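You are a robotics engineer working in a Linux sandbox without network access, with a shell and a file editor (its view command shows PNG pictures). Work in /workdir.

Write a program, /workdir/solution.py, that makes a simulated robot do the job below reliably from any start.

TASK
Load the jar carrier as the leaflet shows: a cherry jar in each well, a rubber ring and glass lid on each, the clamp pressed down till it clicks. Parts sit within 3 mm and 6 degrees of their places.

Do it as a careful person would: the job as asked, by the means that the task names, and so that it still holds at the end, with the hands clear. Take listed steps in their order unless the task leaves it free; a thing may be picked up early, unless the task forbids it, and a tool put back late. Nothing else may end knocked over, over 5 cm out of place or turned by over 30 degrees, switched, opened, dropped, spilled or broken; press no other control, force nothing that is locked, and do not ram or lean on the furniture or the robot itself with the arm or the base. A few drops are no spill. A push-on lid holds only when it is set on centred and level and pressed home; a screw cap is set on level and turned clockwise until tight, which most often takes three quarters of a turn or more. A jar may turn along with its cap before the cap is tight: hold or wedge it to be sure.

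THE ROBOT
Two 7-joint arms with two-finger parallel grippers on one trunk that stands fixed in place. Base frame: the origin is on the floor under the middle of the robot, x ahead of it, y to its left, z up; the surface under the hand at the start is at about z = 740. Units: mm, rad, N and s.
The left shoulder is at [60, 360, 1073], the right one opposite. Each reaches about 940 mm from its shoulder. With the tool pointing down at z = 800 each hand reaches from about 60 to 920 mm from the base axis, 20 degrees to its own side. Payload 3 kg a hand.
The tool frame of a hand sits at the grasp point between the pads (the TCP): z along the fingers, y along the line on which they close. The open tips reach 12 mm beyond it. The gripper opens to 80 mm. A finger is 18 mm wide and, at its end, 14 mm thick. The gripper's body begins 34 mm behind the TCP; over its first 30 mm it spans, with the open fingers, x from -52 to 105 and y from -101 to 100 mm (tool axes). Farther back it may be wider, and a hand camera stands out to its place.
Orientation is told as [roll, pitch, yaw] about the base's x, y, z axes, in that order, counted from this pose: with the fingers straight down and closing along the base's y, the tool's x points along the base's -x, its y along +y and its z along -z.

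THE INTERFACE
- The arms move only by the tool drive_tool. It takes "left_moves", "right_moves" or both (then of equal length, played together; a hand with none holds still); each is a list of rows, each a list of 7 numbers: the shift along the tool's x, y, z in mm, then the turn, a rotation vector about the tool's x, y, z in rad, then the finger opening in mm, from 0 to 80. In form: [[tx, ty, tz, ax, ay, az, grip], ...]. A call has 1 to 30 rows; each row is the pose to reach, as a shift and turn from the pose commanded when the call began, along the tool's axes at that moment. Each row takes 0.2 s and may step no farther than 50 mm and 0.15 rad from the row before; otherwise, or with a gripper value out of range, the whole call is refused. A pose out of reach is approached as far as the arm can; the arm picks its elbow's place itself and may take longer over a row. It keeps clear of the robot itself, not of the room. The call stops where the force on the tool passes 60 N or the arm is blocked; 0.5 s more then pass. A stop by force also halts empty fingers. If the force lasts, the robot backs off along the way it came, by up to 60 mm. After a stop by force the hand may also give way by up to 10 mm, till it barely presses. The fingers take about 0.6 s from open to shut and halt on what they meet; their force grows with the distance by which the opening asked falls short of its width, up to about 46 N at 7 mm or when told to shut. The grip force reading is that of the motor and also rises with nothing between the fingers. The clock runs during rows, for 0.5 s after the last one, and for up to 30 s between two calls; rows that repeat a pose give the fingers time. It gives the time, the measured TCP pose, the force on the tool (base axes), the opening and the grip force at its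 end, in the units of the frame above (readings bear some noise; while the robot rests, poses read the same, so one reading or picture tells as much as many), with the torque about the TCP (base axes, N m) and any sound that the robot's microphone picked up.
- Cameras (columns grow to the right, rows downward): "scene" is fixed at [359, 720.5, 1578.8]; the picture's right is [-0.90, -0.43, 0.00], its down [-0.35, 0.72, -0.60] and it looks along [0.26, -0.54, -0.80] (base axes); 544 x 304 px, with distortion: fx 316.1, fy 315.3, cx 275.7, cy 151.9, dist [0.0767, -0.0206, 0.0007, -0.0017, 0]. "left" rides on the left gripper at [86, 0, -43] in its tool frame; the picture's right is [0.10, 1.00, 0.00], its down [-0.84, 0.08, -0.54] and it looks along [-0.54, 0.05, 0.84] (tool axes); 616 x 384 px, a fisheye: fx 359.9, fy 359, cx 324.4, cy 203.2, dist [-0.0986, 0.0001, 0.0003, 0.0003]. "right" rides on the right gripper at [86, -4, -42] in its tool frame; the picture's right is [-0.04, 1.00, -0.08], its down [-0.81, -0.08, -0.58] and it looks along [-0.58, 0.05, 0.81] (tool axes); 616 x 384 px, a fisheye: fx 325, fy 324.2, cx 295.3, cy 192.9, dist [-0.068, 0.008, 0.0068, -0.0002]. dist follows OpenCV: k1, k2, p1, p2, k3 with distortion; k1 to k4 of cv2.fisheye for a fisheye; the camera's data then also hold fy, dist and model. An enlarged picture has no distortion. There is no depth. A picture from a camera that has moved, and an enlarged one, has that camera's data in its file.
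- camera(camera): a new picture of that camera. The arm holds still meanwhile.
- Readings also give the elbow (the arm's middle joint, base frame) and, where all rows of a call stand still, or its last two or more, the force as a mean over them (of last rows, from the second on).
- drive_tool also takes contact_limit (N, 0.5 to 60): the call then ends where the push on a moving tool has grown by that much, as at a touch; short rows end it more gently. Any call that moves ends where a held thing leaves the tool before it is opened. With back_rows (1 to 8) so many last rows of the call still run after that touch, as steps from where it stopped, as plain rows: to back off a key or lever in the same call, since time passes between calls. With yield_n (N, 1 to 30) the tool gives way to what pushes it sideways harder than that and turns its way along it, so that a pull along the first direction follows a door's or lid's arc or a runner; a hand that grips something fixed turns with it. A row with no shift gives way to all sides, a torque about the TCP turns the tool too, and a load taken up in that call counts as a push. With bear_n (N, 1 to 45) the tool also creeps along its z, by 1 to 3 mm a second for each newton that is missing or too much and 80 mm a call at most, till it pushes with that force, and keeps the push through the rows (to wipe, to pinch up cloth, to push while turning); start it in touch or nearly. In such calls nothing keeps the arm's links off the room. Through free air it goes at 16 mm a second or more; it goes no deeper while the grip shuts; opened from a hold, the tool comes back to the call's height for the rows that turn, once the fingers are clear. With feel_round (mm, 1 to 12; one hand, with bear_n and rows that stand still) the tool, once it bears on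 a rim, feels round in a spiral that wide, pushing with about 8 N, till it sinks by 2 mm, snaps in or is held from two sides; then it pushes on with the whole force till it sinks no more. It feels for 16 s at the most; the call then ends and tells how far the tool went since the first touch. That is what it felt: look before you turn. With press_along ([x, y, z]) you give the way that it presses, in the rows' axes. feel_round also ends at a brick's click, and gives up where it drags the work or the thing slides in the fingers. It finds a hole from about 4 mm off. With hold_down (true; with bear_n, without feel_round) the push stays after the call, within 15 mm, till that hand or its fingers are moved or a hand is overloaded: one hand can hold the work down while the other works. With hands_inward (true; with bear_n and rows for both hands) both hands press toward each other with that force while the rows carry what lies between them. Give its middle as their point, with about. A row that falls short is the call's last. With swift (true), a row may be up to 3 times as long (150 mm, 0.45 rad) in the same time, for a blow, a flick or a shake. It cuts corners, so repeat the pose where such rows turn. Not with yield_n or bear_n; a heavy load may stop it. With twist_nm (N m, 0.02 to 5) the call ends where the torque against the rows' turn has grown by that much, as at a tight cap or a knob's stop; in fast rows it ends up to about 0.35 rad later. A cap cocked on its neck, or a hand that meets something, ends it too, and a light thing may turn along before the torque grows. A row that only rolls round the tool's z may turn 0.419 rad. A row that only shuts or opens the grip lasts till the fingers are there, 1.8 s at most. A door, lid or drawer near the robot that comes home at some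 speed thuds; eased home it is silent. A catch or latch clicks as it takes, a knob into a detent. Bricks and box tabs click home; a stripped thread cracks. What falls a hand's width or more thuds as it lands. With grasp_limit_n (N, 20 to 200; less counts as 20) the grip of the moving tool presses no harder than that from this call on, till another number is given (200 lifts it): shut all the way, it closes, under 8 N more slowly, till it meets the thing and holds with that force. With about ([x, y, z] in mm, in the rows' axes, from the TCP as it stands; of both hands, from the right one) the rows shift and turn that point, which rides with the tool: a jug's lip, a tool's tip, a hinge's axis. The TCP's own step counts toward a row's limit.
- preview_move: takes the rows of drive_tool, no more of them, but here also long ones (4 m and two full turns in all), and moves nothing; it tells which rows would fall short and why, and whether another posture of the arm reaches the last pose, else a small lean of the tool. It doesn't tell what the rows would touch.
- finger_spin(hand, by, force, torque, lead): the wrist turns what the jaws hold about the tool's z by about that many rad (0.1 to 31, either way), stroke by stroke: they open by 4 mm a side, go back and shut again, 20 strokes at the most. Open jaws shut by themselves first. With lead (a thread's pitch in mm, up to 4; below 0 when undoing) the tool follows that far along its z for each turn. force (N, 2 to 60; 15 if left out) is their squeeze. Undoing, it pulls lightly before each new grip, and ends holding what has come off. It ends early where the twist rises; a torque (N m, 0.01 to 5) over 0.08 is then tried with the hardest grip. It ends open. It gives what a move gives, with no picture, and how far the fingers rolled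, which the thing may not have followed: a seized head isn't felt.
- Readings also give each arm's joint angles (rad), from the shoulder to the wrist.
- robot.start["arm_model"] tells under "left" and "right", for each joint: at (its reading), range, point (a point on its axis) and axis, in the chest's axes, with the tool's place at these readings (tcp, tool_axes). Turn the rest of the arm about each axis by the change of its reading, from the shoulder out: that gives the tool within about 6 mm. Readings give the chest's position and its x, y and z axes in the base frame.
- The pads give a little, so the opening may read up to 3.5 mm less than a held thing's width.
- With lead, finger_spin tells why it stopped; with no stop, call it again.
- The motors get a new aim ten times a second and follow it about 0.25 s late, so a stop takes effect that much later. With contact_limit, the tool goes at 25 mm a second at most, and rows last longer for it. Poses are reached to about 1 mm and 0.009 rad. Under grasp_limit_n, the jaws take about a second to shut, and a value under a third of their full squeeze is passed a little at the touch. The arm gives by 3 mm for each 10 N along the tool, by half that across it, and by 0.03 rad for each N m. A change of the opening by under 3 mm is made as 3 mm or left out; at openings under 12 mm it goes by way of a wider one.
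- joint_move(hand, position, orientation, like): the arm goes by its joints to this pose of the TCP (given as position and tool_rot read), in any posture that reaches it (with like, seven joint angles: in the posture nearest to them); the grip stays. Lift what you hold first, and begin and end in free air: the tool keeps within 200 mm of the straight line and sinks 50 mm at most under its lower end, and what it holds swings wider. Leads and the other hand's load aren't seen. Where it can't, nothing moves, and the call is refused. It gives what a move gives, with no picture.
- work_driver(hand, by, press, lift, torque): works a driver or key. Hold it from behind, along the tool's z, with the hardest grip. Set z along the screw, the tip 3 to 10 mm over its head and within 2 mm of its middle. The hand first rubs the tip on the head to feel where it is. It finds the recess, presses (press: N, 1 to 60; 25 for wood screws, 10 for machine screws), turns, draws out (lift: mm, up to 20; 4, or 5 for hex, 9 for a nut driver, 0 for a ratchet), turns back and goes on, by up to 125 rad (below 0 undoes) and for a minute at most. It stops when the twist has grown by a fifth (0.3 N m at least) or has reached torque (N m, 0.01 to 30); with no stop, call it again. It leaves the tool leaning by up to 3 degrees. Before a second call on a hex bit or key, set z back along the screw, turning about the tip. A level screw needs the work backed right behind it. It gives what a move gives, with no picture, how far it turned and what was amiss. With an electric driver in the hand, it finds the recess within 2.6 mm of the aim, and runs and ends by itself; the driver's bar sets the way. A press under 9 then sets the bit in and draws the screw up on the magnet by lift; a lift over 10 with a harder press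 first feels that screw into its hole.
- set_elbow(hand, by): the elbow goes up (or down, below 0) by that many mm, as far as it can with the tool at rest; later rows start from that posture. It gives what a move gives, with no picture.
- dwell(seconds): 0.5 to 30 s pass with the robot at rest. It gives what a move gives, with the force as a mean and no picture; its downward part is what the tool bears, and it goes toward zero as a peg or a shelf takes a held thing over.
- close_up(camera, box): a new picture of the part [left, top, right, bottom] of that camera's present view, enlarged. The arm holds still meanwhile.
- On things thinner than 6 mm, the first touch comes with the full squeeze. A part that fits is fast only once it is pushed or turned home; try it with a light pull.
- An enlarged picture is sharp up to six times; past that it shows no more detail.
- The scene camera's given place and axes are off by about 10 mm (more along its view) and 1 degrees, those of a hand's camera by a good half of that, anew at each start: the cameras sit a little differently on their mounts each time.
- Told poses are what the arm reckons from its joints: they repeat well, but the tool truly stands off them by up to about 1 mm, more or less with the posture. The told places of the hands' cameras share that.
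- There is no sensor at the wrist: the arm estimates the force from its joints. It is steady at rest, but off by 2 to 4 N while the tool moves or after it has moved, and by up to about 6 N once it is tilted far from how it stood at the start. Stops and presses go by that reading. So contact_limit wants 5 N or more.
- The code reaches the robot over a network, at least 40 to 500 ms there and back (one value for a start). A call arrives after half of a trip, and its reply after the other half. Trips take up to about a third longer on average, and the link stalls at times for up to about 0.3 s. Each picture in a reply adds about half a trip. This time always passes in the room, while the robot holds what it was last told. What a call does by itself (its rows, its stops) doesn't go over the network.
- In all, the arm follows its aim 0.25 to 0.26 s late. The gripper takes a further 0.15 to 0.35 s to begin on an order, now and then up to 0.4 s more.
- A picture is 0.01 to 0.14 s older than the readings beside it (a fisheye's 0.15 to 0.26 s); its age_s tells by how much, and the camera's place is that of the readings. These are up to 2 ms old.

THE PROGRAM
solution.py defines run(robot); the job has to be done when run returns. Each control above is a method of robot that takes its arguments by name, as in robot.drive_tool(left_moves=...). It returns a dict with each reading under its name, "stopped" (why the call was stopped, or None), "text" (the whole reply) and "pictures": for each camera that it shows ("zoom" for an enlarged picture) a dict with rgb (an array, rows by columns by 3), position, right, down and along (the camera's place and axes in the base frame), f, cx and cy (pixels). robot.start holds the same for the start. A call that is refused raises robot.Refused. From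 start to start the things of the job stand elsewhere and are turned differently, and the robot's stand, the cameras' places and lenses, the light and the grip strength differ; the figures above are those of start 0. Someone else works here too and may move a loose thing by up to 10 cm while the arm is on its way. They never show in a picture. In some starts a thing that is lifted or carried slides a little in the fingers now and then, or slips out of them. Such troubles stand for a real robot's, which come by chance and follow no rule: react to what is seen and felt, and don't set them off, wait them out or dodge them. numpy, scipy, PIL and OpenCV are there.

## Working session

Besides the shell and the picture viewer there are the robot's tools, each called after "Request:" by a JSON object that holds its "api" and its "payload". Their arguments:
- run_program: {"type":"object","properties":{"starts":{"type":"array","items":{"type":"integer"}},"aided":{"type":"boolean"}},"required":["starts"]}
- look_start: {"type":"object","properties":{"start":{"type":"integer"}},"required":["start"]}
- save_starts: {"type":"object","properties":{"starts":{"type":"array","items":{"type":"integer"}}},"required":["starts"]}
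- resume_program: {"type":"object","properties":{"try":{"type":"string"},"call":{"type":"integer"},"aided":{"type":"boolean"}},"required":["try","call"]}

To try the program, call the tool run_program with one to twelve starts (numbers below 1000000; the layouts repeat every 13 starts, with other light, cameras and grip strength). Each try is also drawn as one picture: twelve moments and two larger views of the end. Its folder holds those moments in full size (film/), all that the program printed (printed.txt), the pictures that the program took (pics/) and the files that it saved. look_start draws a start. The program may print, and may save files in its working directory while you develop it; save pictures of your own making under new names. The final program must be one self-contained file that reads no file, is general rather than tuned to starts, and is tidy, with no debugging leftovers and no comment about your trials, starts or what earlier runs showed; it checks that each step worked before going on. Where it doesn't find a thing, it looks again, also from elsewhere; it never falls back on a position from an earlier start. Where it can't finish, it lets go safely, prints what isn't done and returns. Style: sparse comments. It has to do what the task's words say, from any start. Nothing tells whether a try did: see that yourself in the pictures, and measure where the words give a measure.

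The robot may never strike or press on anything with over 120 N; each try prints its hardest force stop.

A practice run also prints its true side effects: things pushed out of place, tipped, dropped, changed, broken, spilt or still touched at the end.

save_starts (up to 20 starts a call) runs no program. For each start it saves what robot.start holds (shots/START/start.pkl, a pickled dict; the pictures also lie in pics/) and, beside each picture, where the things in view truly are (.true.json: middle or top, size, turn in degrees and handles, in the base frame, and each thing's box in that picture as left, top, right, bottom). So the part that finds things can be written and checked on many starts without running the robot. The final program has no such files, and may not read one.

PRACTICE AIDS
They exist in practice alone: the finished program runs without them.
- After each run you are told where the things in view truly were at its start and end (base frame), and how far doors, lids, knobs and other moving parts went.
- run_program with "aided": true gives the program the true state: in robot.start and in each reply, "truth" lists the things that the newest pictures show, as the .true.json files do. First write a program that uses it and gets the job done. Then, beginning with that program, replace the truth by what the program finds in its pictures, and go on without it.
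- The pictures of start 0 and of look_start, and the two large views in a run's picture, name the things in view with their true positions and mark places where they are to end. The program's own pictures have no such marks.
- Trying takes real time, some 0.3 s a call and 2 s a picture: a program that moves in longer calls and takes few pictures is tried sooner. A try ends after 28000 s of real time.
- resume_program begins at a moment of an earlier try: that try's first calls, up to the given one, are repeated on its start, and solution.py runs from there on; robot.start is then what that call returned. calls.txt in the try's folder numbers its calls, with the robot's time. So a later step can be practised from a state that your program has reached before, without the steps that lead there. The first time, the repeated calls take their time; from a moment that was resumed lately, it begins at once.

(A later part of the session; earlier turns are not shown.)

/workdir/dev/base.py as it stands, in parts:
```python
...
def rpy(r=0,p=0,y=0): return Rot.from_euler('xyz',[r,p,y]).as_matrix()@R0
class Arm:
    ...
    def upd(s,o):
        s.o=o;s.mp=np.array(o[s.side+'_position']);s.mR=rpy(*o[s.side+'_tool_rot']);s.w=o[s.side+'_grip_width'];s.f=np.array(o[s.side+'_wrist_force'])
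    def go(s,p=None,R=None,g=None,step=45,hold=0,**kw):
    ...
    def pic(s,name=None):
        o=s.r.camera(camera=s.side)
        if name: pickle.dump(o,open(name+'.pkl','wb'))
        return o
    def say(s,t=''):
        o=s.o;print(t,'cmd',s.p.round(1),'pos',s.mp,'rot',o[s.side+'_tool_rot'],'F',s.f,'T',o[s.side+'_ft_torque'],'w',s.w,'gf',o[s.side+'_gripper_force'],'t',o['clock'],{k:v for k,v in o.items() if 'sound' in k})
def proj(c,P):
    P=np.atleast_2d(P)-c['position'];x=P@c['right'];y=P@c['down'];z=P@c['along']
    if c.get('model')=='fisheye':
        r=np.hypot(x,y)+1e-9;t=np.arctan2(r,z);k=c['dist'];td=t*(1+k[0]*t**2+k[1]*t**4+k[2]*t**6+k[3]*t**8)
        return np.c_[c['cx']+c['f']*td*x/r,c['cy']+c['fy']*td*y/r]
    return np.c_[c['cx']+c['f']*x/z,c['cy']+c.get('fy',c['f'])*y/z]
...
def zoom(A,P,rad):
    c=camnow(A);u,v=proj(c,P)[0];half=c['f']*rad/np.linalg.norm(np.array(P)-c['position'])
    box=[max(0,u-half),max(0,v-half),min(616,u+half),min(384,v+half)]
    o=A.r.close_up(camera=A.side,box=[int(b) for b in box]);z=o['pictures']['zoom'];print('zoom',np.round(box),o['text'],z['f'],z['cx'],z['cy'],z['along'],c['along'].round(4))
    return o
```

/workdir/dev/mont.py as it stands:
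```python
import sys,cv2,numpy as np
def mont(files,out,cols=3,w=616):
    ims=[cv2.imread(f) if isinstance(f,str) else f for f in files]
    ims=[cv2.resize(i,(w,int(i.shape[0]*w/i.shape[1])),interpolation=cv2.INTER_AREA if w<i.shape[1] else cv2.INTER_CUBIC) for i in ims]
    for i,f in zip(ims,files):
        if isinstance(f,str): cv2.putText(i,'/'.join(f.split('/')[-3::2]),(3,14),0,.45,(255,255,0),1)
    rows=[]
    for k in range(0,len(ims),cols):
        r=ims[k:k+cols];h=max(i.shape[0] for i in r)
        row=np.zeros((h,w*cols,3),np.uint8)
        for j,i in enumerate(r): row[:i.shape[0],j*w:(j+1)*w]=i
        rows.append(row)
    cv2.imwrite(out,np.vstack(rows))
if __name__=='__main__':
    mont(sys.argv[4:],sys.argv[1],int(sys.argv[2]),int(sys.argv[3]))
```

View /workdir/pics/a.png

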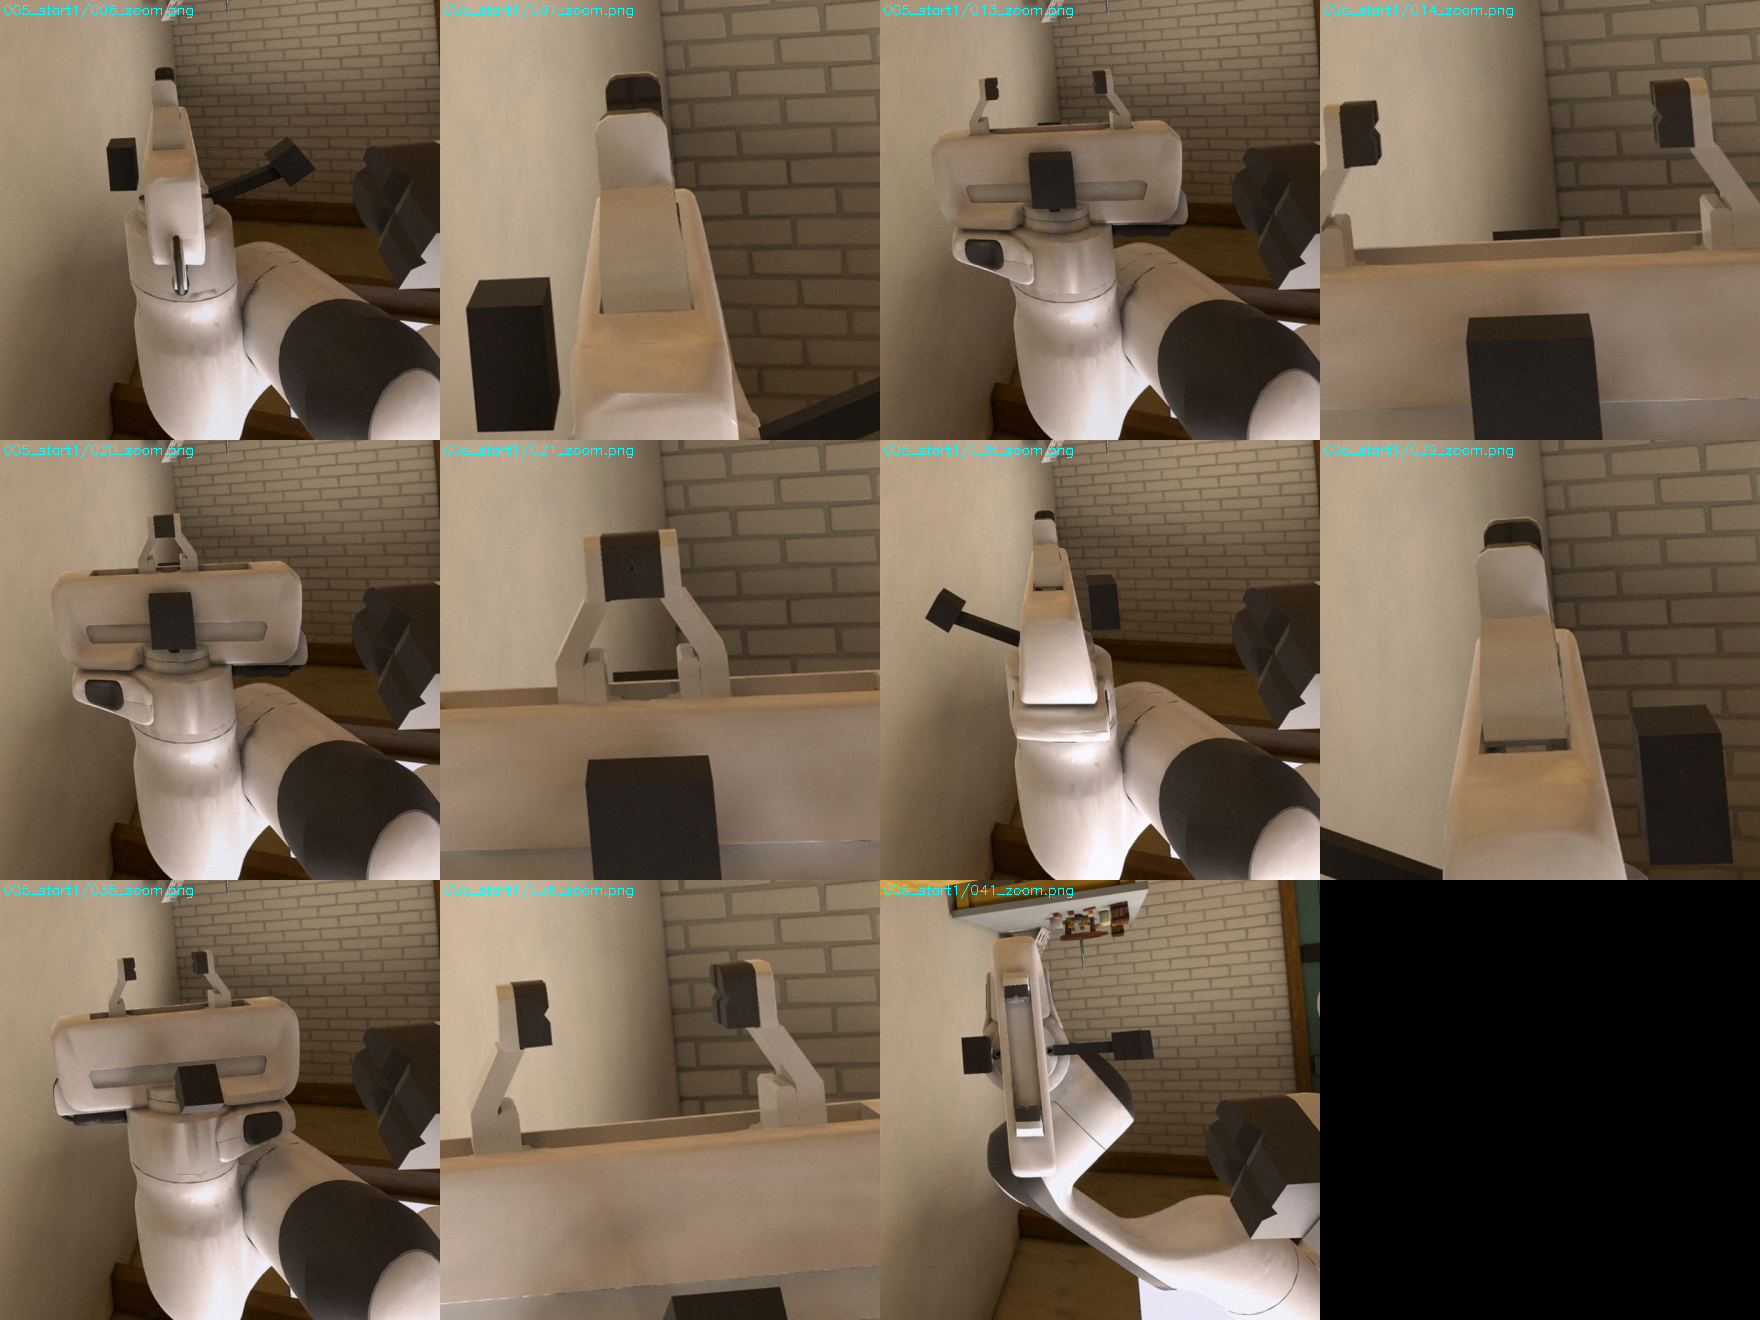

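```bash
cd /workdir; python dev/mont.py pics/a.png 4 460 $(for s in $(seq 0 19); do echo shots/$s/pics/000_right.png; done)
```

```text
(no output)
```

View /workdir/pics/a.png

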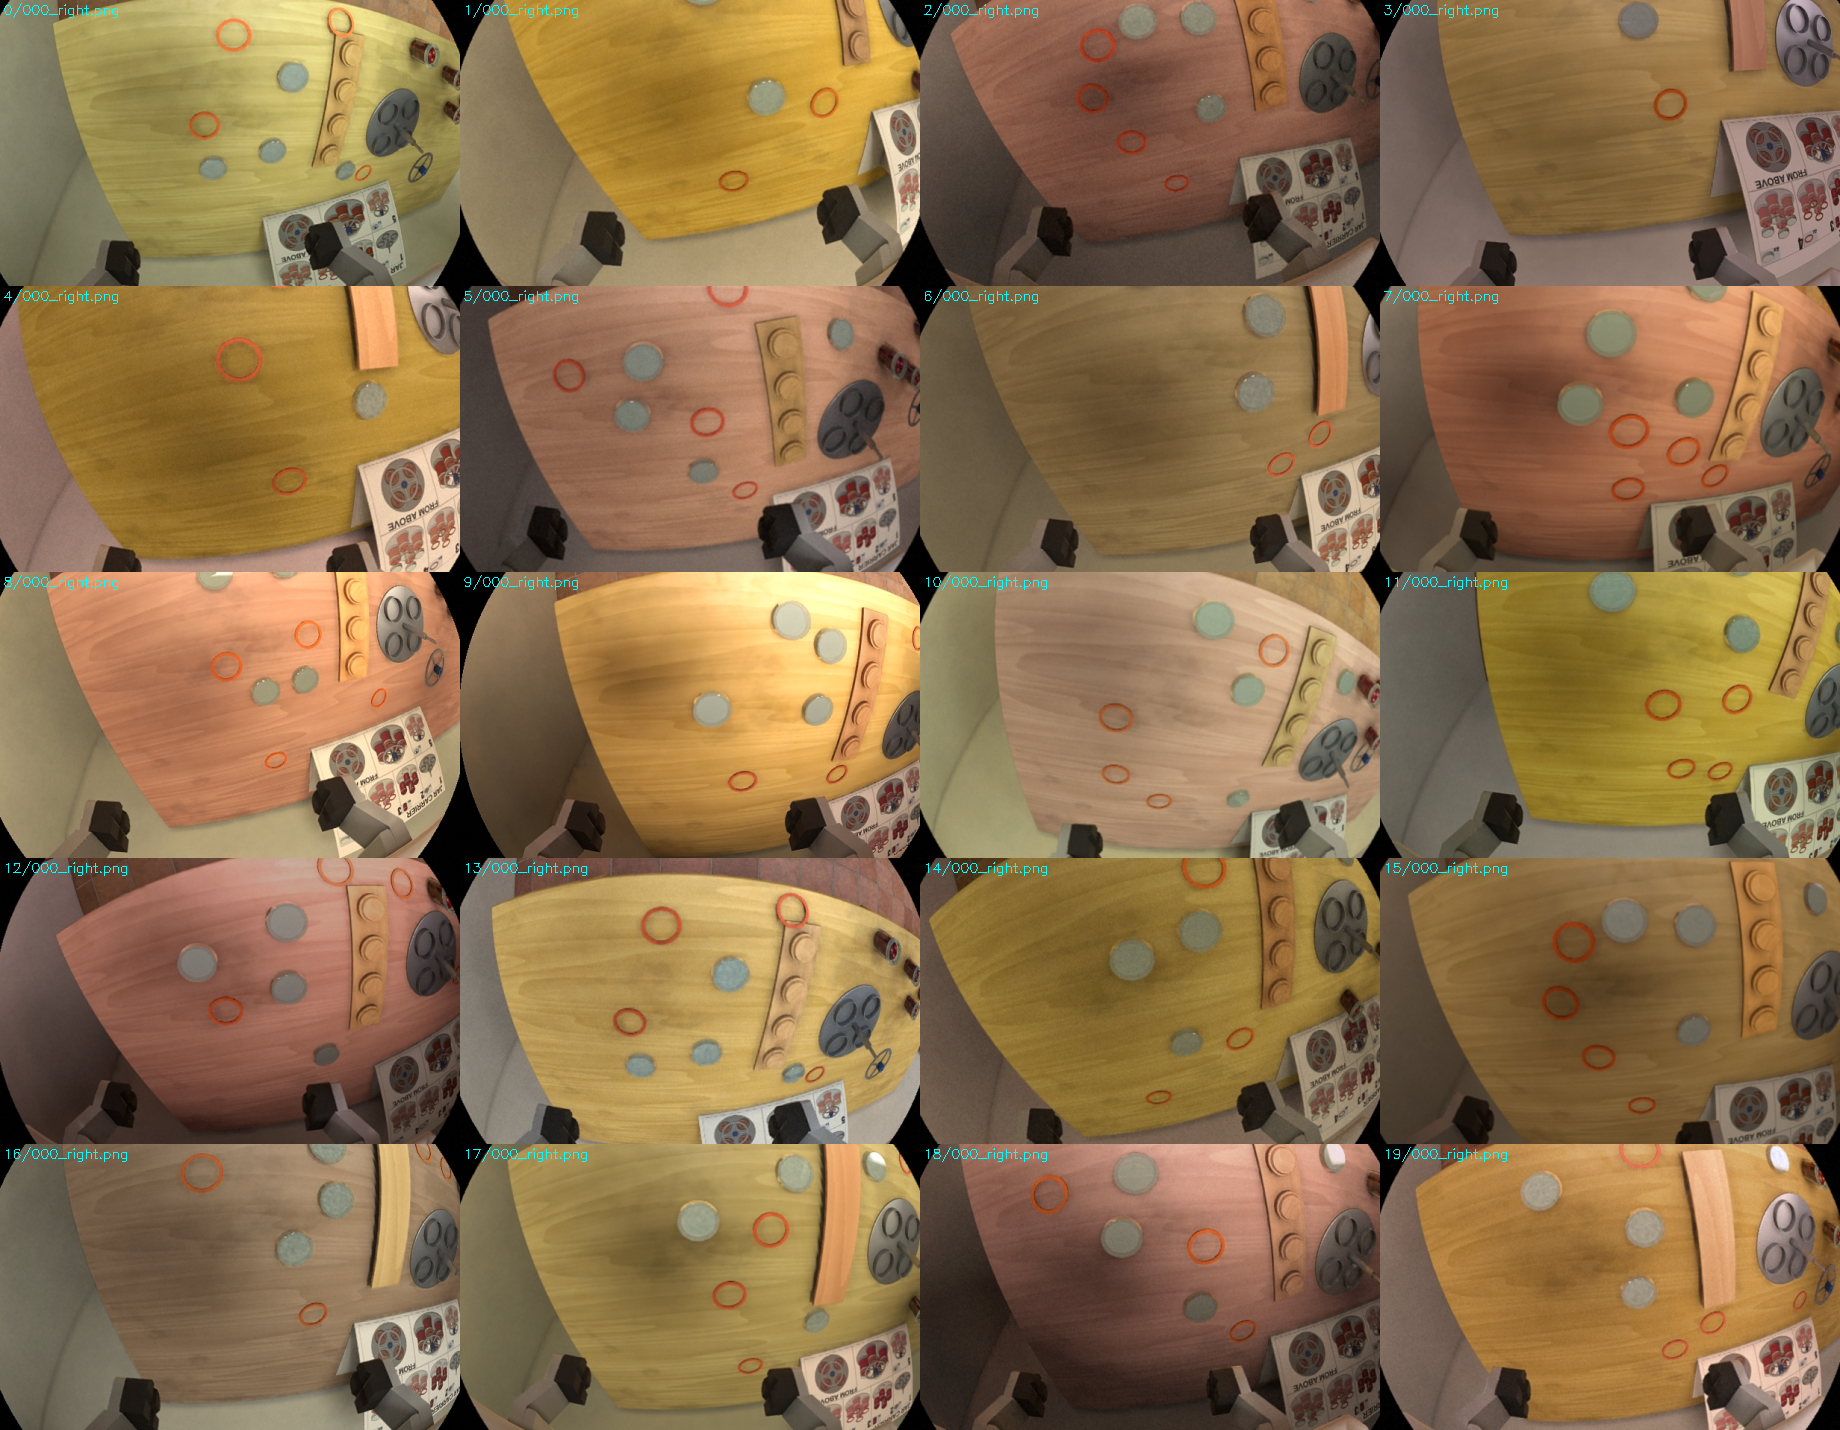

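```bash
cd /workdir; cat > dev/util.py <<'E'
import json,cv2,numpy as np
def load(f):
    c=json.load(open(f.replace('.png','.json')))
    for k in('position','right','down','along'): c[k]=np.array(c[k])
    c['rgb']=cv2.imread(f)[...,::-1].copy();return c
def back(c,uv,z):
    uv=np.atleast_2d(uv).astype(float)
    d=c['along']+np.outer((uv[:,0]-c['cx'])/c['f'],c['right'])+np.outer((uv[:,1]-c['cy'])/c['f'],c['down'])
    return c['position']+d*((z-c['position'][2])/d[:,2])[:,None]
E
cd dev; python -c "
from util import *
from base import proj
c=load('../runs/004_start1/pics/019_zoom.png')
k=616/560
for z in (745,757):
  g=np.mgrid[-120:120:.25,-120:120:.25];P=np.c_[513-g[0].ravel(),199-g[1].ravel(),np.full(g[0].size,z)]
  uv=proj(c,P).reshape(960,960,2).astype('f4');im=cv2.remap(c['rgb'][...,::-1],uv[...,0],uv[...,1],1)
  for t in range(0,960,80): cv2.line(im,(t,0),(t,960),(0,255,0),1);cv2.line(im,(0,t),(960,t),(0,255,0),1)
  cv2.imwrite(f'../pics/o{z}.png',im)
W=back(c,np.array([[303,142],[149,222],[371,285]])*k,757);print(W,W[:,:2]-[513,199]);d=W[0]-W[1];print(np.degrees(np.arctan2(d[1],d[0])),np.linalg.norm(d),np.linalg.norm(W[1]-W[2])/2)
"
```

```text
[[451.79249546 222.89774687 757.        ]
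 [486.45349885 135.16529064 757.        ]
 [541.00795175 257.67723148 757.        ]] [[-61.20750454  23.89774687]
 [-26.54650115 -63.83470936]
 [ 28.00795175  58.67723148]]
111.55779535802934 94.33116681454611 67.05476116536555
```

View /workdir/pics/o757.png

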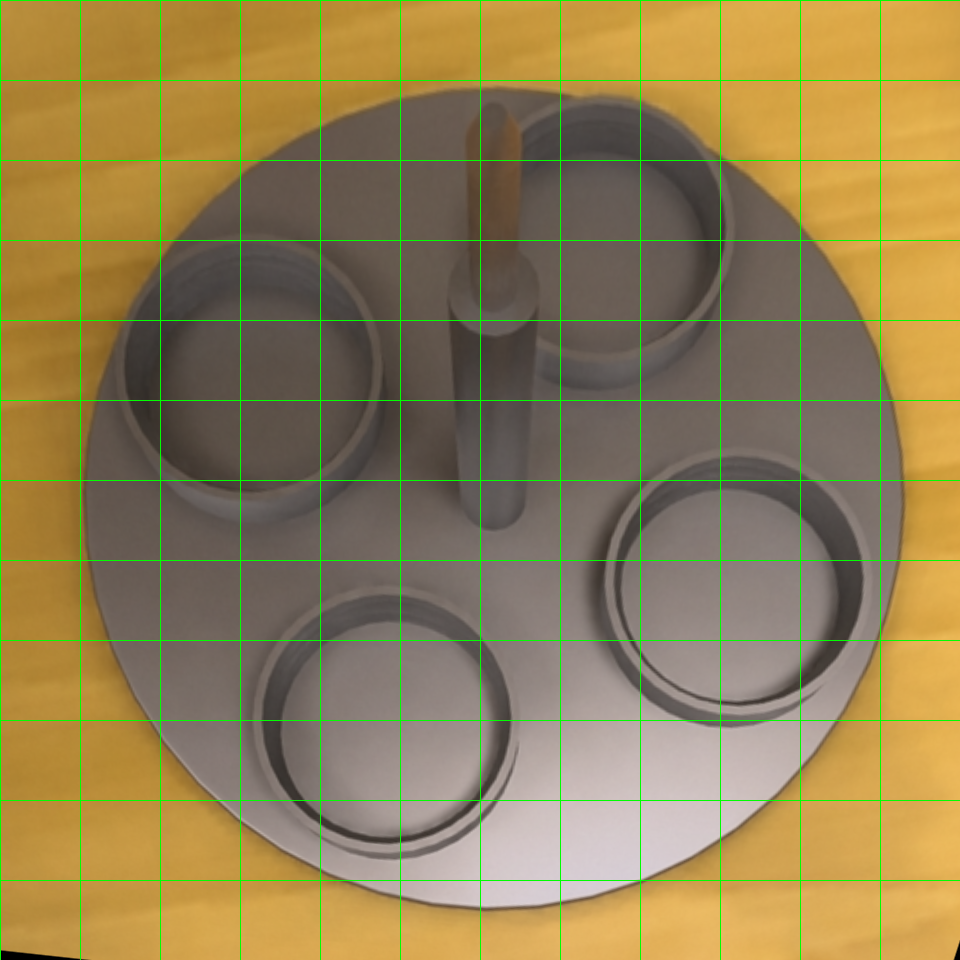

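```bash
cd /workdir; sed -i "s/;print('zoom',np.round(box).*$//" dev/base.py; cat dev/base.py > solution.py; cat >> solution.py <<'E'
def run(robot):
    L=Arm(robot,'left');A=Arm(robot,'right')
    P=np.array([442,-109,742.5])
    A.go([442,-109,800],rpy(),g=70)
    L.go([600,150,1000],rpy(0,0,-1.3));L.go([540,60,960],rpy(0,-.2,-2.1));L.go([525,35,830],rpy(0,-.6,-2.1))
    def look():
        L.upd(A.o);zoom(A,A.mp+[-15,0,-11],36);zoom(L,A.mp+[0,0,-5],50)
    A.go([442,-109,760]);A.say('above')
    o=A.go([442,-109,745],step=1,contact_limit=5);A.say('touch');print(o['text'][:300])
    z=A.mp[2]
    A.go([442,-109,z+3]);A.say('up3')
    A.go([442,-109,z+.5]);A.say('up.5')
    for g in (56,52,45):
        A.go(g=g,hold=3);A.say('grip%d'%g)
        A.go([442,-109,z+20],step=5);A.say('lift');print([t for t in A.o['truth'] if t['name']=='rubber ring' and abs(t['centre'][0]-442)<40])
        look()
        A.go([442,-109,z+.5],step=5);A.go(g=70,hold=2)
    A.go([442,-109,z+20],step=5);A.go([442,-109-26,z+20],g=24,hold=3);A.go([442,-135,z+.5],step=5);A.go(g=0,hold=3,grasp_limit_n=20);A.say('wall')
    A.go([442,-135,z+20],step=5);A.say('lift');look()
    o=A.pic();print([t for t in o['truth'] if t['name']=='rubber ring' and abs(t['centre'][0]-442)<40])
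    A.go([442,-135,z+.5],step=5);A.go(g=24,hold=2);A.go([442,-135,z+50])
E
```

```text
(no output)
```

Request:
{"api": "run_program", "payload": {"starts": [1], "aided": true}}

```text
start 1: the program ran to its end; ended at 45 s after 37 calls; force stops 0; side effects: none; picture: runs/006_start1/film.png
truly, at the start (base frame, mm): jar carrier middle [513.0, 199.0, 804.0], turned -69.0 degrees; cherry jar middle [359.0, 371.0, 778.0], turned 95.0 degrees; rubber ring middle [362.0, -38.0, 742.0], turned -117.0 degrees; glass lid middle [349.0, 177.0, 748.0], turned -72.0 degrees; cherry jar middle [316.0, 470.0, 778.0], turned 139.0 degrees; rubber ring middle [442.0, -109.0, 742.0], turned 60.0 degrees; glass lid middle [561.0, -206.0, 748.0], turned 16.0 degrees; cherry jar middle [687.0, 276.0, 778.0], turned -162.0 degrees; rubber ring middle [751.0, -20.0, 742.0], turned -157.0 degrees; glass lid middle [730.0, -129.0, 748.0], turned -97.0 degrees; cherry jar middle [551.0, 407.0, 778.0], turned -86.0 degrees; rubber ring middle [911.0, -178.0, 742.0], turned -48.0 degrees; glass lid middle [527.0, -117.0, 748.0], turned 68.0 degrees; lid clamp middle [545.0, 551.0, 755.0], turned -88.0 degrees; leaflet middle [833.0, 324.0, 870.0], turned -81.0 degrees; ring stand middle [531.0, 13.0, 751.0], turned -80.0 degrees
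truly, at the end (base frame, mm): jar carrier middle [513.0, 199.0, 804.0], turned -69.0 degrees; cherry jar middle [359.0, 371.0, 778.0], turned 95.0 degrees; rubber ring middle [362.0, -38.0, 742.0], turned -117.0 degrees; glass lid middle [349.0, 177.0, 748.0], turned -72.0 degrees; cherry jar middle [316.0, 470.0, 778.0], turned 139.0 degrees; rubber ring middle [442.0, -110.0, 742.0], turned 63.0 degrees; glass lid middle [561.0, -206.0, 748.0], turned 16.0 degrees; cherry jar middle [687.0, 276.0, 778.0], turned -162.0 degrees; rubber ring middle [751.0, -20.0, 742.0], turned -157.0 degrees; glass lid middle [730.0, -129.0, 748.0], turned -97.0 degrees; cherry jar middle [551.0, 407.0, 778.0], turned -86.0 degrees; rubber ring middle [911.0, -178.0, 742.0], turned -48.0 degrees; glass lid middle [527.0, -117.0, 748.0], turned 68.0 degrees; lid clamp middle [545.0, 551.0, 755.0], turned -88.0 degrees; ring stand middle [531.0, 13.0, 751.0], turned -80.0 degrees; leaflet middle [833.0, 324.0, 870.0], turned -81.0 degrees
s far along as the tool got
touch cmd [ 441.9 -109.   752.8] pos [ 441.9 -109.   752.8] rot [0.0, 0.0, 0.002] F [-0.4 -0.4 -0.1] T [-0.1, 0.14, 0.12] w 70.0 gf 0.1 t 11.6 {}
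clock: 11.6
left_position: [525.3, 34.7, 830.4]
left_tool_rot: [-0.003, -0.597, -2.096]
left_wrist_force: [-0.9, 0.3, -0.9]
left_ft_torque: [-0.21, -0.04, 0.1]
left_grip_width: 79.9
left_gripper_force: 0.1
left_joint angles: [-0.021, 0.557, 0.524, 2.107, 0.543, 0.672, -2.105]
left_elbow: [289.1, 323
up3 cmd [ 442.  -109.   755.8] pos [ 441.8 -109.1  755.9] rot [0.0, 0.0, 0.002] F [-0.9  0.1 -0.4] T [0.02, 0.04, 0.1] w 70.0 gf 0.1 t 12.5 {}
up.5 cmd [ 442.  -109.   753.3] pos [ 442.  -109.1  753.5] rot [0.0, 0.0, 0.002] F [-0.7 -0.1 -0.4] T [-0.07, 0.11, 0.19] w 70.0 gf 0.1 t 13.3 {}
grip56 cmd [ 442.  -109.   753.3] pos [ 442.  -109.   753.6] rot [0.0, 0.0, 0.002] F [-0.6 -0.2 -0.4] T [-0.06, 0.11, 0.19] w 55.1 gf 0.6 t 14.9 {}
lift cmd [ 442.  -109.   772.8] pos [ 441.9 -109.1  773.2] rot [0.0, 0.0, 0.002] F [-1.4 -0.3 -1. ] T [-0.02, 0.07, 0.11] w 55.1 gf 0.5 t 16.3 {}
[{'name': 'rubber ring', 'centre': [441.0, -110.0, 766.0], 'size': [58.0, 58.0, 3.0], 'yaw': 58.0, 'tilt': 0, 'foot_top_z': [760.0, 771.0]}]
grip52 cmd [ 442.  -109.   753.3] pos [ 442.  -108.7  753.5] rot [0.0, 0.0, 0.002] F [-1.7  0.3 -0.5] T [0.15, 0.1, 0.21] w 52.4 gf 0.6 t 21.3 {}
lift cmd [ 442.  -109.   772.8] pos [ 441.8 -109.2  773.2] rot [0.0, 0.0, 0.002] F [-0.5 -0.4 -1.3] T [0.0, 0.11, -0.02] w 52.4 gf 0.8 t 22.7 {}
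[{'name': 'rubber ring', 'centre': [441.0, -109.0, 768.0], 'size': [58.0, 58.0, 3.0], 'yaw': 59.0, 'tilt': 2, 'foot_top_z': [760.0, 775.0]}]
grip45 cmd [ 442.  -109.   753.3] pos [ 441.9 -108.5  753.4] rot [0.0, 0.0, 0.002] F [-1.  -1.  -0.7] T [0.06, 0.1, 0.13] w 44.1 gf 0.6 t 28.1 {}
lift cmd [ 442.  -109.   772.8] pos [ 441.4 -108.8  772.8] rot [0.0, 0.0, 0.002] F [-1.  -0.7 -0.9] T [0.18, 0.18, 0.04] w 44.1 gf 1.0 t 29.6 {}
[{'name': 'rubber ring', 'centre': [441.0, -109.0, 770.0], 'size': [58.0, 58.0, 3.0], 'yaw': 56.0, 'tilt': 1, 'foot_top_z': [760.0, 779.0]}]
wall cmd [ 442.  -135.   753.3] pos [ 441.5 -134.7  753. ] rot [-0.002, 0.0, 0.002] F [-0.3  1.2  0. ] T [-0.08, 0.22, 0.21] w 6.5 gf 22.5 t 39.0 {}
lift cmd [ 442.  -135.   772.8] pos [ 441.5 -135.   772.8] rot [-0.002, 0.0, 0.002] F [-0.5  0.1  0. ] T [0.02, 0.09, 0.0] w 6.5 gf 21.7 t 40.4 {}
[{'name': 'rubber ring', 'centre': [443.0, -110.0, 761.0], 'size': [58.0, 58.0, 3.0], 'yaw': 63.0, 'tilt': 2, 'foot_top_z': [759.0, 764.0]}]
```

```bash
cd /workdir; d=$(ls -d runs/* | tail -1); python dev/mont.py pics/a.png 4 440 $d/pics/*zoom.png
```

```text
(no output)
```

View /workdir/pics/a.png

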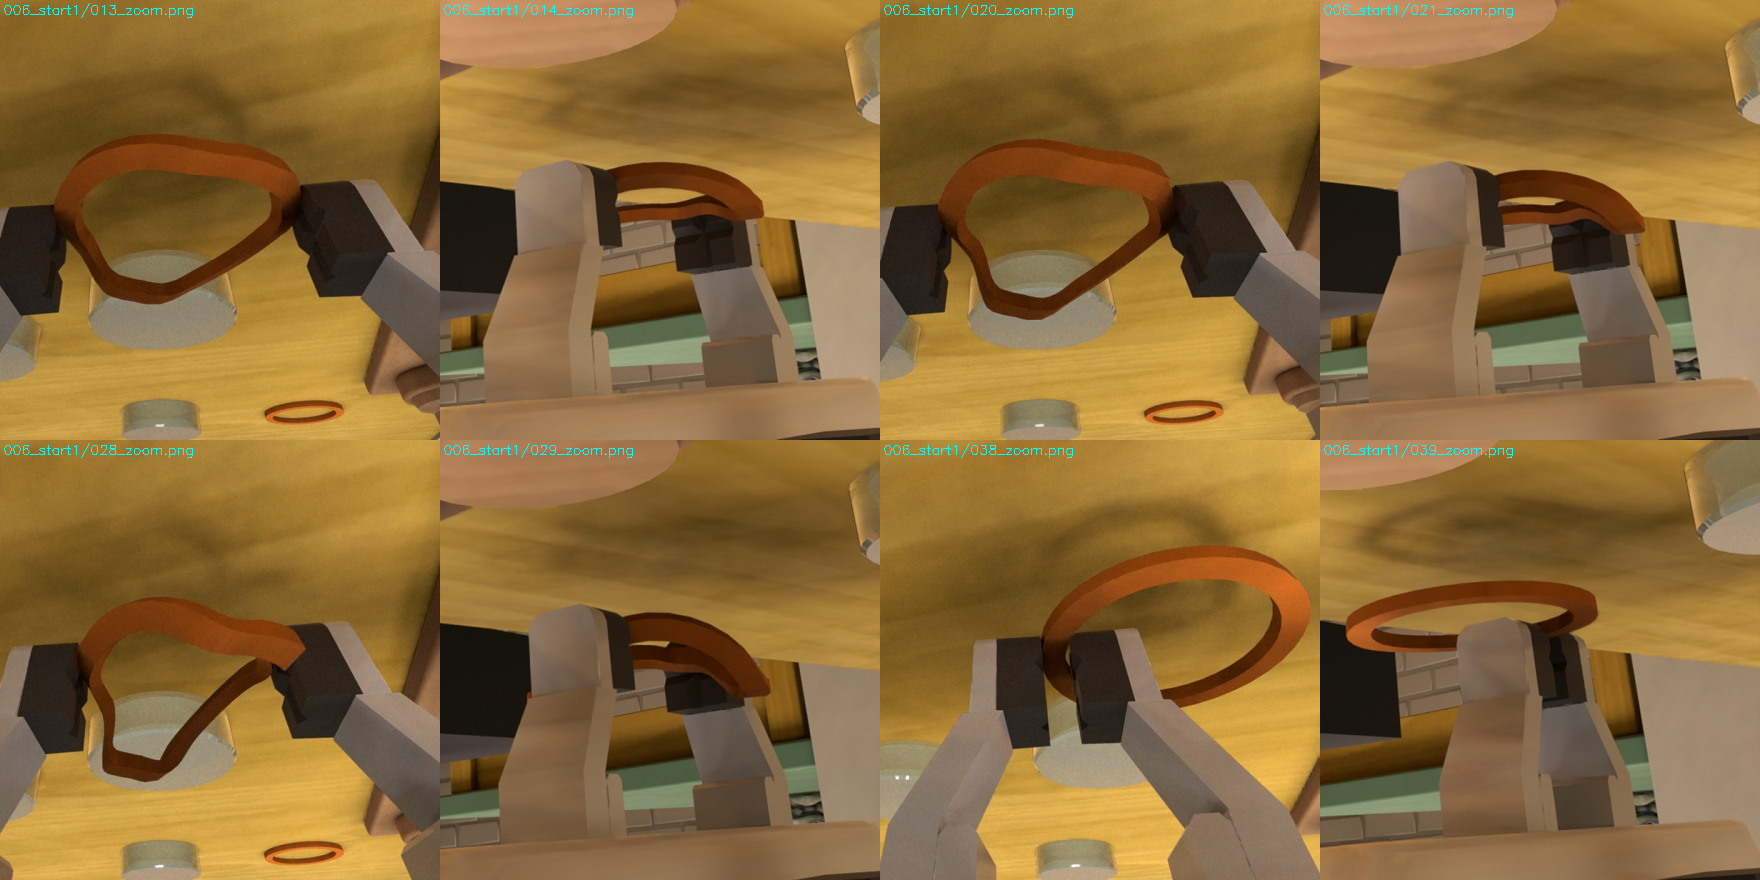

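```bash
cd /workdir; grep STOP runs/006_start1/printed.txt; cat >> dev/base.py <<'E'
def fine(A,p,R=None,**kw):
    p=np.array(p,float);A.go(p,R,**kw)
    for i in range(3):
        e=p-A.mp
        if np.linalg.norm(e)<.25: break
        A.go(A.p+e)
    A.p=p
def tr(o,name,P):
    T=[t for t in o['truth'] if t['name']==name]
    return min(T,key=lambda t:np.linalg.norm(np.array(t['centre'][:2])-P[:2])) if T else None
E
cat dev/base.py > solution.py; cat >> solution.py <<'E'
def run(robot):
    A=Arm(robot,'left');O=Arm(robot,'right')
    Z=741;C=np.array([513,199.]);s=1.035
    a=np.radians(-69+45-90);W=C+63.64*s*np.array([np.cos(a),np.sin(a)]);print(W)
    O.go([620,-60,960],rpy(0,0,1.2));O.go([600,-20,900],rpy(0,-.3,2.2));O.go([600,-20,850],rpy(0,-.7,2.2));O.say()
    def look(P,r=45):
        O.upd(A.o);zoom(A,P,r);return zoom(O,P,r)
    # jar
    A.go([551,407,900],rpy(0,0,.3));fine(A,[551,407,Z+60],step=20);A.go(g=0,hold=4,grasp_limit_n=30);A.say('jar')
    A.go([551,407,Z+200],step=30);Rw=rpy(0,0,a+np.pi-.6)
    A.go([*W,Z+200],Rw);fine(A,[*W,Z+85],step=20);A.say('over');print(tr(look([*W,Z+30],55),'cherry jar',W))
    A.go([*W,Z+55],step=2,contact_limit=8);A.say('down');print(tr(look([*W,Z+50],55),'cherry jar',W))
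    A.go(g=75,hold=3);A.go([*W,Z+170],step=30);print(tr(A.pic(),'cherry jar',W))
    # ring
    P=np.array([362,-38.]);off=26.2
    A.go([*(P-[0,off]),Z+170],rpy(),g=22);fine(A,[*(P-[0,off]),Z+18]);A.go([*(P-[0,off]),Z+5],step=1,contact_limit=5);A.say('touch');z=A.mp[2]
    A.go([*(P-[0,off]),z+1]);A.go(g=0,hold=4,grasp_limit_n=20);A.say('ring');A.go([*(P-[0,off]),Z+170],step=30)
    q=W-off*Rw[:2,1];A.go([*q,Z+170],Rw);fine(A,[*q,Z+98]);print(tr(look([*W,Z+78]),'rubber ring',W))
    A.go([*q,Z+80],step=1,contact_limit=5);A.say('neck');print(tr(look([*W,Z+75]),'rubber ring',W))
    A.go(A.p+[0,0,.5]);A.go(g=16,hold=3);A.go([*q,Z+120],step=10);print(tr(look([*W,Z+75]),'rubber ring',W))
    A.go([*q,Z+170])
    # lid
    P=np.array([349,177.]);A.go([*P,Z+170],rpy(),g=75);fine(A,[*P,Z+16]);A.go(g=0,hold=4,grasp_limit_n=25);A.say('lid');A.go([*P,Z+170],step=30)
    A.go([*W,Z+170],Rw);fine(A,[*W,Z+102]);print(tr(look([*W,Z+80]),'glass lid',W))
    A.go([*W,Z+75],step=1,contact_limit=6);A.say('lid down');A.go(g=72,hold=3);A.go([*W,Z+125],step=10);print(tr(look([*W,Z+75]),'glass lid',W));A.go([*W,Z+180])
    # clamp
    P=np.array([545,551.]);A.go([*P,Z+180],rpy(0,0,np.radians(2)),g=50);fine(A,[*P,Z+21]);A.go(g=0,hold=4,grasp_limit_n=200);A.say('clamp');A.go([*P,Z+180],step=30)
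    A.go([*C,Z+180],rpy(0,0,np.radians(21)));fine(A,[*C,Z+155]);print(tr(look([*C,Z+130],70),'lid clamp',C))
    o=A.go([*C,Z+100],step=2,contact_limit=8);A.say('c down');print(o['text'][-200:]);print(tr(look([*C,Z+100],70),'lid clamp',C))
    for i in range(14):
        o=A.go(A.p-[0,0,1.5],hold=2);A.say('press');print([l for l in o['text'].split('\n') if not l.startswith(('left','right','chest','clock'))])
        if A.f[2]>40:break
    A.go(g=50,hold=3);A.go([*C,Z+170],step=10);print(tr(look([*C,Z+100],70),'lid clamp',C))
E
```

```text
STOP stopped in row 11 (right hand): the force on the tool changed by as much as was asked; the commanded pose now lies on the row's line, as far along as the tool got
```

Request:
{"api": "run_program", "payload": {"starts": [1], "aided": true}}

```text
start 1: the program ran to its end; ended at 126 s after 103 calls; force stops 0; side effects: none; picture: runs/007_start1/film.png
truly, at the start (base frame, mm): jar carrier middle [513.0, 199.0, 804.0], turned -69.0 degrees; cherry jar middle [359.0, 371.0, 778.0], turned 95.0 degrees; rubber ring middle [362.0, -38.0, 742.0], turned -117.0 degrees; glass lid middle [349.0, 177.0, 748.0], turned -72.0 degrees; cherry jar middle [316.0, 470.0, 778.0], turned 139.0 degrees; rubber ring middle [442.0, -109.0, 742.0], turned 60.0 degrees; glass lid middle [561.0, -206.0, 748.0], turned 16.0 degrees; cherry jar middle [687.0, 276.0, 778.0], turned -162.0 degrees; rubber ring middle [751.0, -20.0, 742.0], turned -157.0 degrees; glass lid middle [730.0, -129.0, 748.0], turned -97.0 degrees; cherry jar middle [551.0, 407.0, 778.0], turned -86.0 degrees; rubber ring middle [911.0, -178.0, 742.0], turned -48.0 degrees; glass lid middle [527.0, -117.0, 748.0], turned 68.0 degrees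; lid clamp middle [545.0, 551.0, 755.0], turned -88.0 degrees; leaflet middle [833.0, 324.0, 870.0], turned -81.0 degrees; ring stand middle [531.0, 13.0, 751.0], turned -80.0 degrees
truly, at the end (base frame, mm): jar carrier middle [515.0, 198.0, 804.0], turned -69.0 degrees; cherry jar middle [359.0, 371.0, 778.0], turned 95.0 degrees; rubber ring middle [488.0, 141.0, 812.0], turned -86.0 degrees; glass lid middle [488.0, 140.0, 821.0], turned -40.0 degrees; cherry jar middle [316.0, 470.0, 778.0], turned 139.0 degrees; rubber ring middle [442.0, -109.0, 742.0], turned 60.0 degrees; glass lid middle [561.0, -206.0, 748.0], turned 16.0 degrees; cherry jar middle [687.0, 276.0, 778.0], turned -162.0 degrees; rubber ring middle [751.0, -20.0, 742.0], turned -157.0 degrees; glass lid middle [730.0, -129.0, 748.0], turned -97.0 degrees; cherry jar middle [488.0, 140.0, 783.0], turned -72.0 degrees; rubber ring middle [911.0, -178.0, 742.0], turned -48.0 degrees; glass lid middle [527.0, -117.0, 748.0], turned 68.0 degrees; lid clamp middle [515.0, 198.0, 843.0], turned -69.0 degrees; ring stand middle [531.0, 13.0, 751.0], turned -80.0 degrees; leaflet middle [833.0, 324.0, 870.0], turned -81.0 degrees
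ool changed by as much as was asked; the commanded pose now lies on the row's line, as far along as the tool got
{'name': 'lid clamp', 'centre': [514.0, 199.0, 843.0], 'size': [139.0, 139.0, 29.0], 'yaw': -69.0, 'tilt': 0, 'foot_top_z': [828.0, 858.0]}
press cmd [512.7 199.4 847. ] pos [512.7 199.4 848.5] rot [0.001, 0.002, 0.364] F [-0.8  1.   0.6] T [-0.05, -0.1, 0.11] w 29.0 gf 22.2 t 104.4 {}
[]
press cmd [512.7 199.4 845.5] pos [512.7 199.4 848.5] rot [0.001, 0.002, 0.364] F [-1.6  1.2  4.7] T [-0.3, 0.07, -0.07] w 29.0 gf 22.1 t 105.8 {}
[]
press cmd [512.7 199.4 844. ] pos [512.9 199.3 848.5] rot [0.001, 0.002, 0.364] F [-2.5  1.4  8.1] T [-0.17, 0.2, -0.08] w 29.0 gf 22.0 t 107.0 {}
[]
press cmd [512.7 199.4 842.5] pos [513.2 199.2 848.5] rot [0.001, 0.0, 0.364] F [-0.9  2.1 11.8] T [-0.15, 0.17, -0.03] w 29.0 gf 21.9 t 108.2 {}
[]
press cmd [512.7 199.4 841. ] pos [513.2 199.2 848.5] rot [0.001, 0.0, 0.364] F [-1.   1.9 14. ] T [-0.16, 0.2, -0.03] w 29.0 gf 21.7 t 109.4 {}
[]
press cmd [512.7 199.4 839.5] pos [513.2 199.2 848.5] rot [0.001, -0.002, 0.364] F [-2.9  2.8 18.9] T [-0.13, 0.17, 0.01] w 29.0 gf 22.4 t 110.6 {}
[]
press cmd [512.7 199.4 838. ] pos [513.4 199.1 848.7] rot [0.001, -0.002, 0.364] F [-3.8  3.1 21.2] T [-0.09, 0.15, -0.05] w 29.0 gf 22.2 t 111.9 {}
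[]
press cmd [512.7 199.4 836.5] pos [513.9 198.8 848.6] rot [0.0, -0.005, 0.365] F [-4.3  3.  25.5] T [-0.12, 0.14, 0.03] w 29.0 gf 22.8 t 113.1 {}
[]
press cmd [512.7 199.4 835. ] pos [515.3 198.  846. ] rot [0.0, -0.007, 0.365] F [-1.8  1.8 20.4] T [-0.34, -0.08, 0.0] w 29.0 gf 22.0 t 114.3 {}
[]
press cmd [512.7 199.4 833.5] pos [515.3 198.  845.9] rot [-0.002, -0.007, 0.365] F [-2.7  0.4 24.1] T [-0.2, 0.09, 0.02] w 29.0 gf 21.9 t 115.5 {}
[]
press cmd [512.7 199.4 832. ] pos [515.3 198.  845.9] rot [-0.002, -0.009, 0.365] F [-3.6  0.7 26.1] T [-0.2, 0.01, 0.09] w 29.0 gf 21.8 t 116.7 {}
[]
press cmd [512.7 199.4 830.5] pos [515.4 198.  843.9] rot [-0.002, -0.009, 0.365] F [-2.1 -0.1 23.8] T [-0.02, -0.07, 0.07] w 29.0 gf 22.0 t 118.0 {}
[]
press cmd [512.7 199.4 829. ] pos [515.4 198.  843.9] rot [-0.002, -0.009, 0.365] F [-2.3  2.1 26.9] T [-0.2, -0.11, -0.06] w 29.0 gf 21.8 t 119.2 {}
[]
press cmd [512.7 199.4 827.5] pos [515.5 198.  843.9] rot [-0.002, -0.01, 0.365] F [-3.9  3.1 32.8] T [-0.08, 0.13, 0.07] w 29.0 gf 21.5 t 120.4 {}
[]
{'name': 'lid clamp', 'centre': [515.0, 198.0, 843.0], 'size': [139.0, 139.0, 29.0], 'yaw': -69.0, 'tilt': 0, 'foot_top_z': [828.0, 858.0]}
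```

```bash
cd /workdir; d=$(ls -d runs/* | tail -1); python dev/mont.py pics/a.png 6 320 $d/pics/*zoom.png; head -32 $d/printed.txt | cut -c1-260
```

```text
[486.20931484 138.82713592]
 cmd [600. -20. 850.] pos [599.8 -19.8 850.2] rot [-0.007, -0.702, 2.208] F [-1.2  0.5 -2.3] T [0.12, 0.05, -0.06] w 79.9 gf 0.2 t 5.8 {}
jar cmd [551. 407. 801.] pos [550.8 407.4 800.6] rot [-0.002, 0.0, 0.302] F [-0.6  0.6 -0.2] T [-0.09, -0.05, 0.01] w 56.7 gf 22.0 t 13.5 {}
over cmd [486.2 138.8 826. ] pos [487.2 139.1 826.6] rot [-0.002, 0.002, 0.548] F [-0.7  1.3 -0.5] T [0.02, -0.02, -0.09] w 56.7 gf 22.2 t 21.5 {}
{'name': 'cherry jar', 'centre': [488.0, 139.0, 804.0], 'size': [58.0, 58.0, 74.0], 'yaw': -72.0, 'tilt': 0, 'foot_top_z': [767.0, 841.0]}
STOP stopped in row 13 (left hand): the force on the tool changed by as much as was asked; the commanded pose now lies on the row's line, as far along as the tool got
down cmd [487.1 139.  805.6] pos [487.1 139.  805.6] rot [-0.002, 0.002, 0.548] F [-0.3  1.   0.1] T [0.08, 0.07, -0.01] w 56.7 gf 22.1 t 25.1 {}
{'name': 'cherry jar', 'centre': [488.0, 139.0, 783.0], 'size': [58.0, 58.0, 74.0], 'yaw': -72.0, 'tilt': 0, 'foot_top_z': [746.0, 820.0]}
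{'name': 'cherry jar', 'centre': [488.0, 139.0, 783.0], 'size': [58.0, 58.0, 74.0], 'yaw': -72.0, 'tilt': 0, 'foot_top_z': [746.0, 820.0]}
STOP stopped in row 8 (left hand): the force on the tool changed by as much as was asked; the commanded pose now lies on the row's line, as far along as the tool got
touch cmd [362.4 -64.8 753. ] pos [362.4 -64.8 753. ] rot [0.0, -0.002, 0.003] F [-0.4  0.8  1.2] T [-0.01, -0.04, -0.12] w 22.3 gf 0.0 t 36.9 {}
ring cmd [362.  -64.2 754. ] pos [361.9 -64.  754.1] rot [0.0, -0.002, 0.003] F [-0.3  0.5  0.6] T [0.01, -0.05, -0.1] w 6.7 gf 22.3 t 39.5 {}
{'name': 'rubber ring', 'centre': [487.0, 139.0, 827.0], 'size': [58.0, 58.0, 3.0], 'yaw': -86.0, 'tilt': 2, 'foot_top_z': [825.0, 829.0]}
STOP stopped in row 11 (left hand): the force on the tool changed by as much as was asked; the commanded pose now lies on the row's line, as far along as the tool got
neck cmd [500.7 116.5 832.4] pos [500.7 116.5 832.4] rot [0.002, -0.002, 0.553] F [-0.9 -0.1  0.9] T [0.07, -0.09, -0.09] w 6.7 gf 22.0 t 49.8 {}
{'name': 'rubber ring', 'centre': [488.0, 138.0, 820.0], 'size': [58.0, 58.0, 3.0], 'yaw': -86.0, 'tilt': 2, 'foot_top_z': [818.0, 823.0]}
{'name': 'rubber ring', 'centre': [487.0, 141.0, 812.0], 'size': [58.0, 58.0, 3.0], 'yaw': -86.0, 'tilt': 0, 'foot_top_z': [810.0, 813.0]}
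lid cmd [349. 177. 757.] pos [348.1 177.  756.6] rot [-0.004, 0.003, 0.0] F [-0.2  0.6 -0.6] T [0.05, 0.05, 0.05] w 56.9 gf 22.3 t 62.8 {}
{'name': 'glass lid', 'centre': [487.0, 140.0, 834.0], 'size': [58.0, 58.0, 15.0], 'yaw': -40.0, 'tilt': 0, 'foot_top_z': [826.0, 841.0]}
STOP stopped in row 17 (left hand): the force on the tool changed by as much as was asked; the commanded pose now lies on the row's line, as far along as the tool got
lid down cmd [486.7 139.1 829.3] pos [486.7 139.1 829.3] rot [-0.003, 0.002, 0.554] F [-0.8  0.7  0.8] T [-0.09, -0.07, 0.04] w 56.9 gf 22.2 t 74.0 {}
{'name': 'glass lid', 'centre': [487.0, 140.0, 821.0], 'size': [58.0, 58.0, 15.0], 'yaw': -40.0, 'tilt': 0, 'foot_top_z': [813.0, 828.0]}
clamp cmd [545. 551. 762.] pos [544.2 551.8 761. ] rot [0.003, 0.005, 0.033] F [-0.8 -0.1 -0.1] T [0.06, -0.27, -0.13] w 29.0 gf 21.9 t 87.3 {}
{'name': 'lid clamp', 'centre': [514.0, 199.0, 890.0], 'size': [139.0, 139.0, 29.0], 'yaw': -69.0, 'tilt': 0, 'foot_top_z': [875.0, 905.0]}
STOP stopped in row 27 (left hand): the force on the tool changed by as much as was asked; the commanded pose now lies on the row's line, as far along as the tool got
c down cmd [512.7 199.4 848.5] pos [512.7 199.4 848.5] rot [0.001, 0.002, 0.364] F [ 0.8  0.3 -2.5] T [-0.06, 0.02, -0.02] w 29.0 gf 21.7 t 102.7 {}
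 0.0], [0.0001, 0.0, 1.0]]
heard: snap
stopped in row 27 (left hand): the force on the tool changed by as much as was asked; the commanded pose now lies on the row's line, as far along as the tool got
{'name': 'lid clamp', 'centre': [514.0, 199.0, 843.0], 'size': [139.0, 139.0, 29.0], 'yaw': -69.0, 'tilt': 0, 'foot_top_z': [828.0, 858.0]}
press cmd [512.7 199.4 847. ] pos [512.7 199.4 848.5] rot [0.001, 0.002, 0.364] F [-0.8  1.   0.6] T [-0.05, -0.1, 0.11] w 29.0 gf 22.2 t 104.4 {}
[]
```

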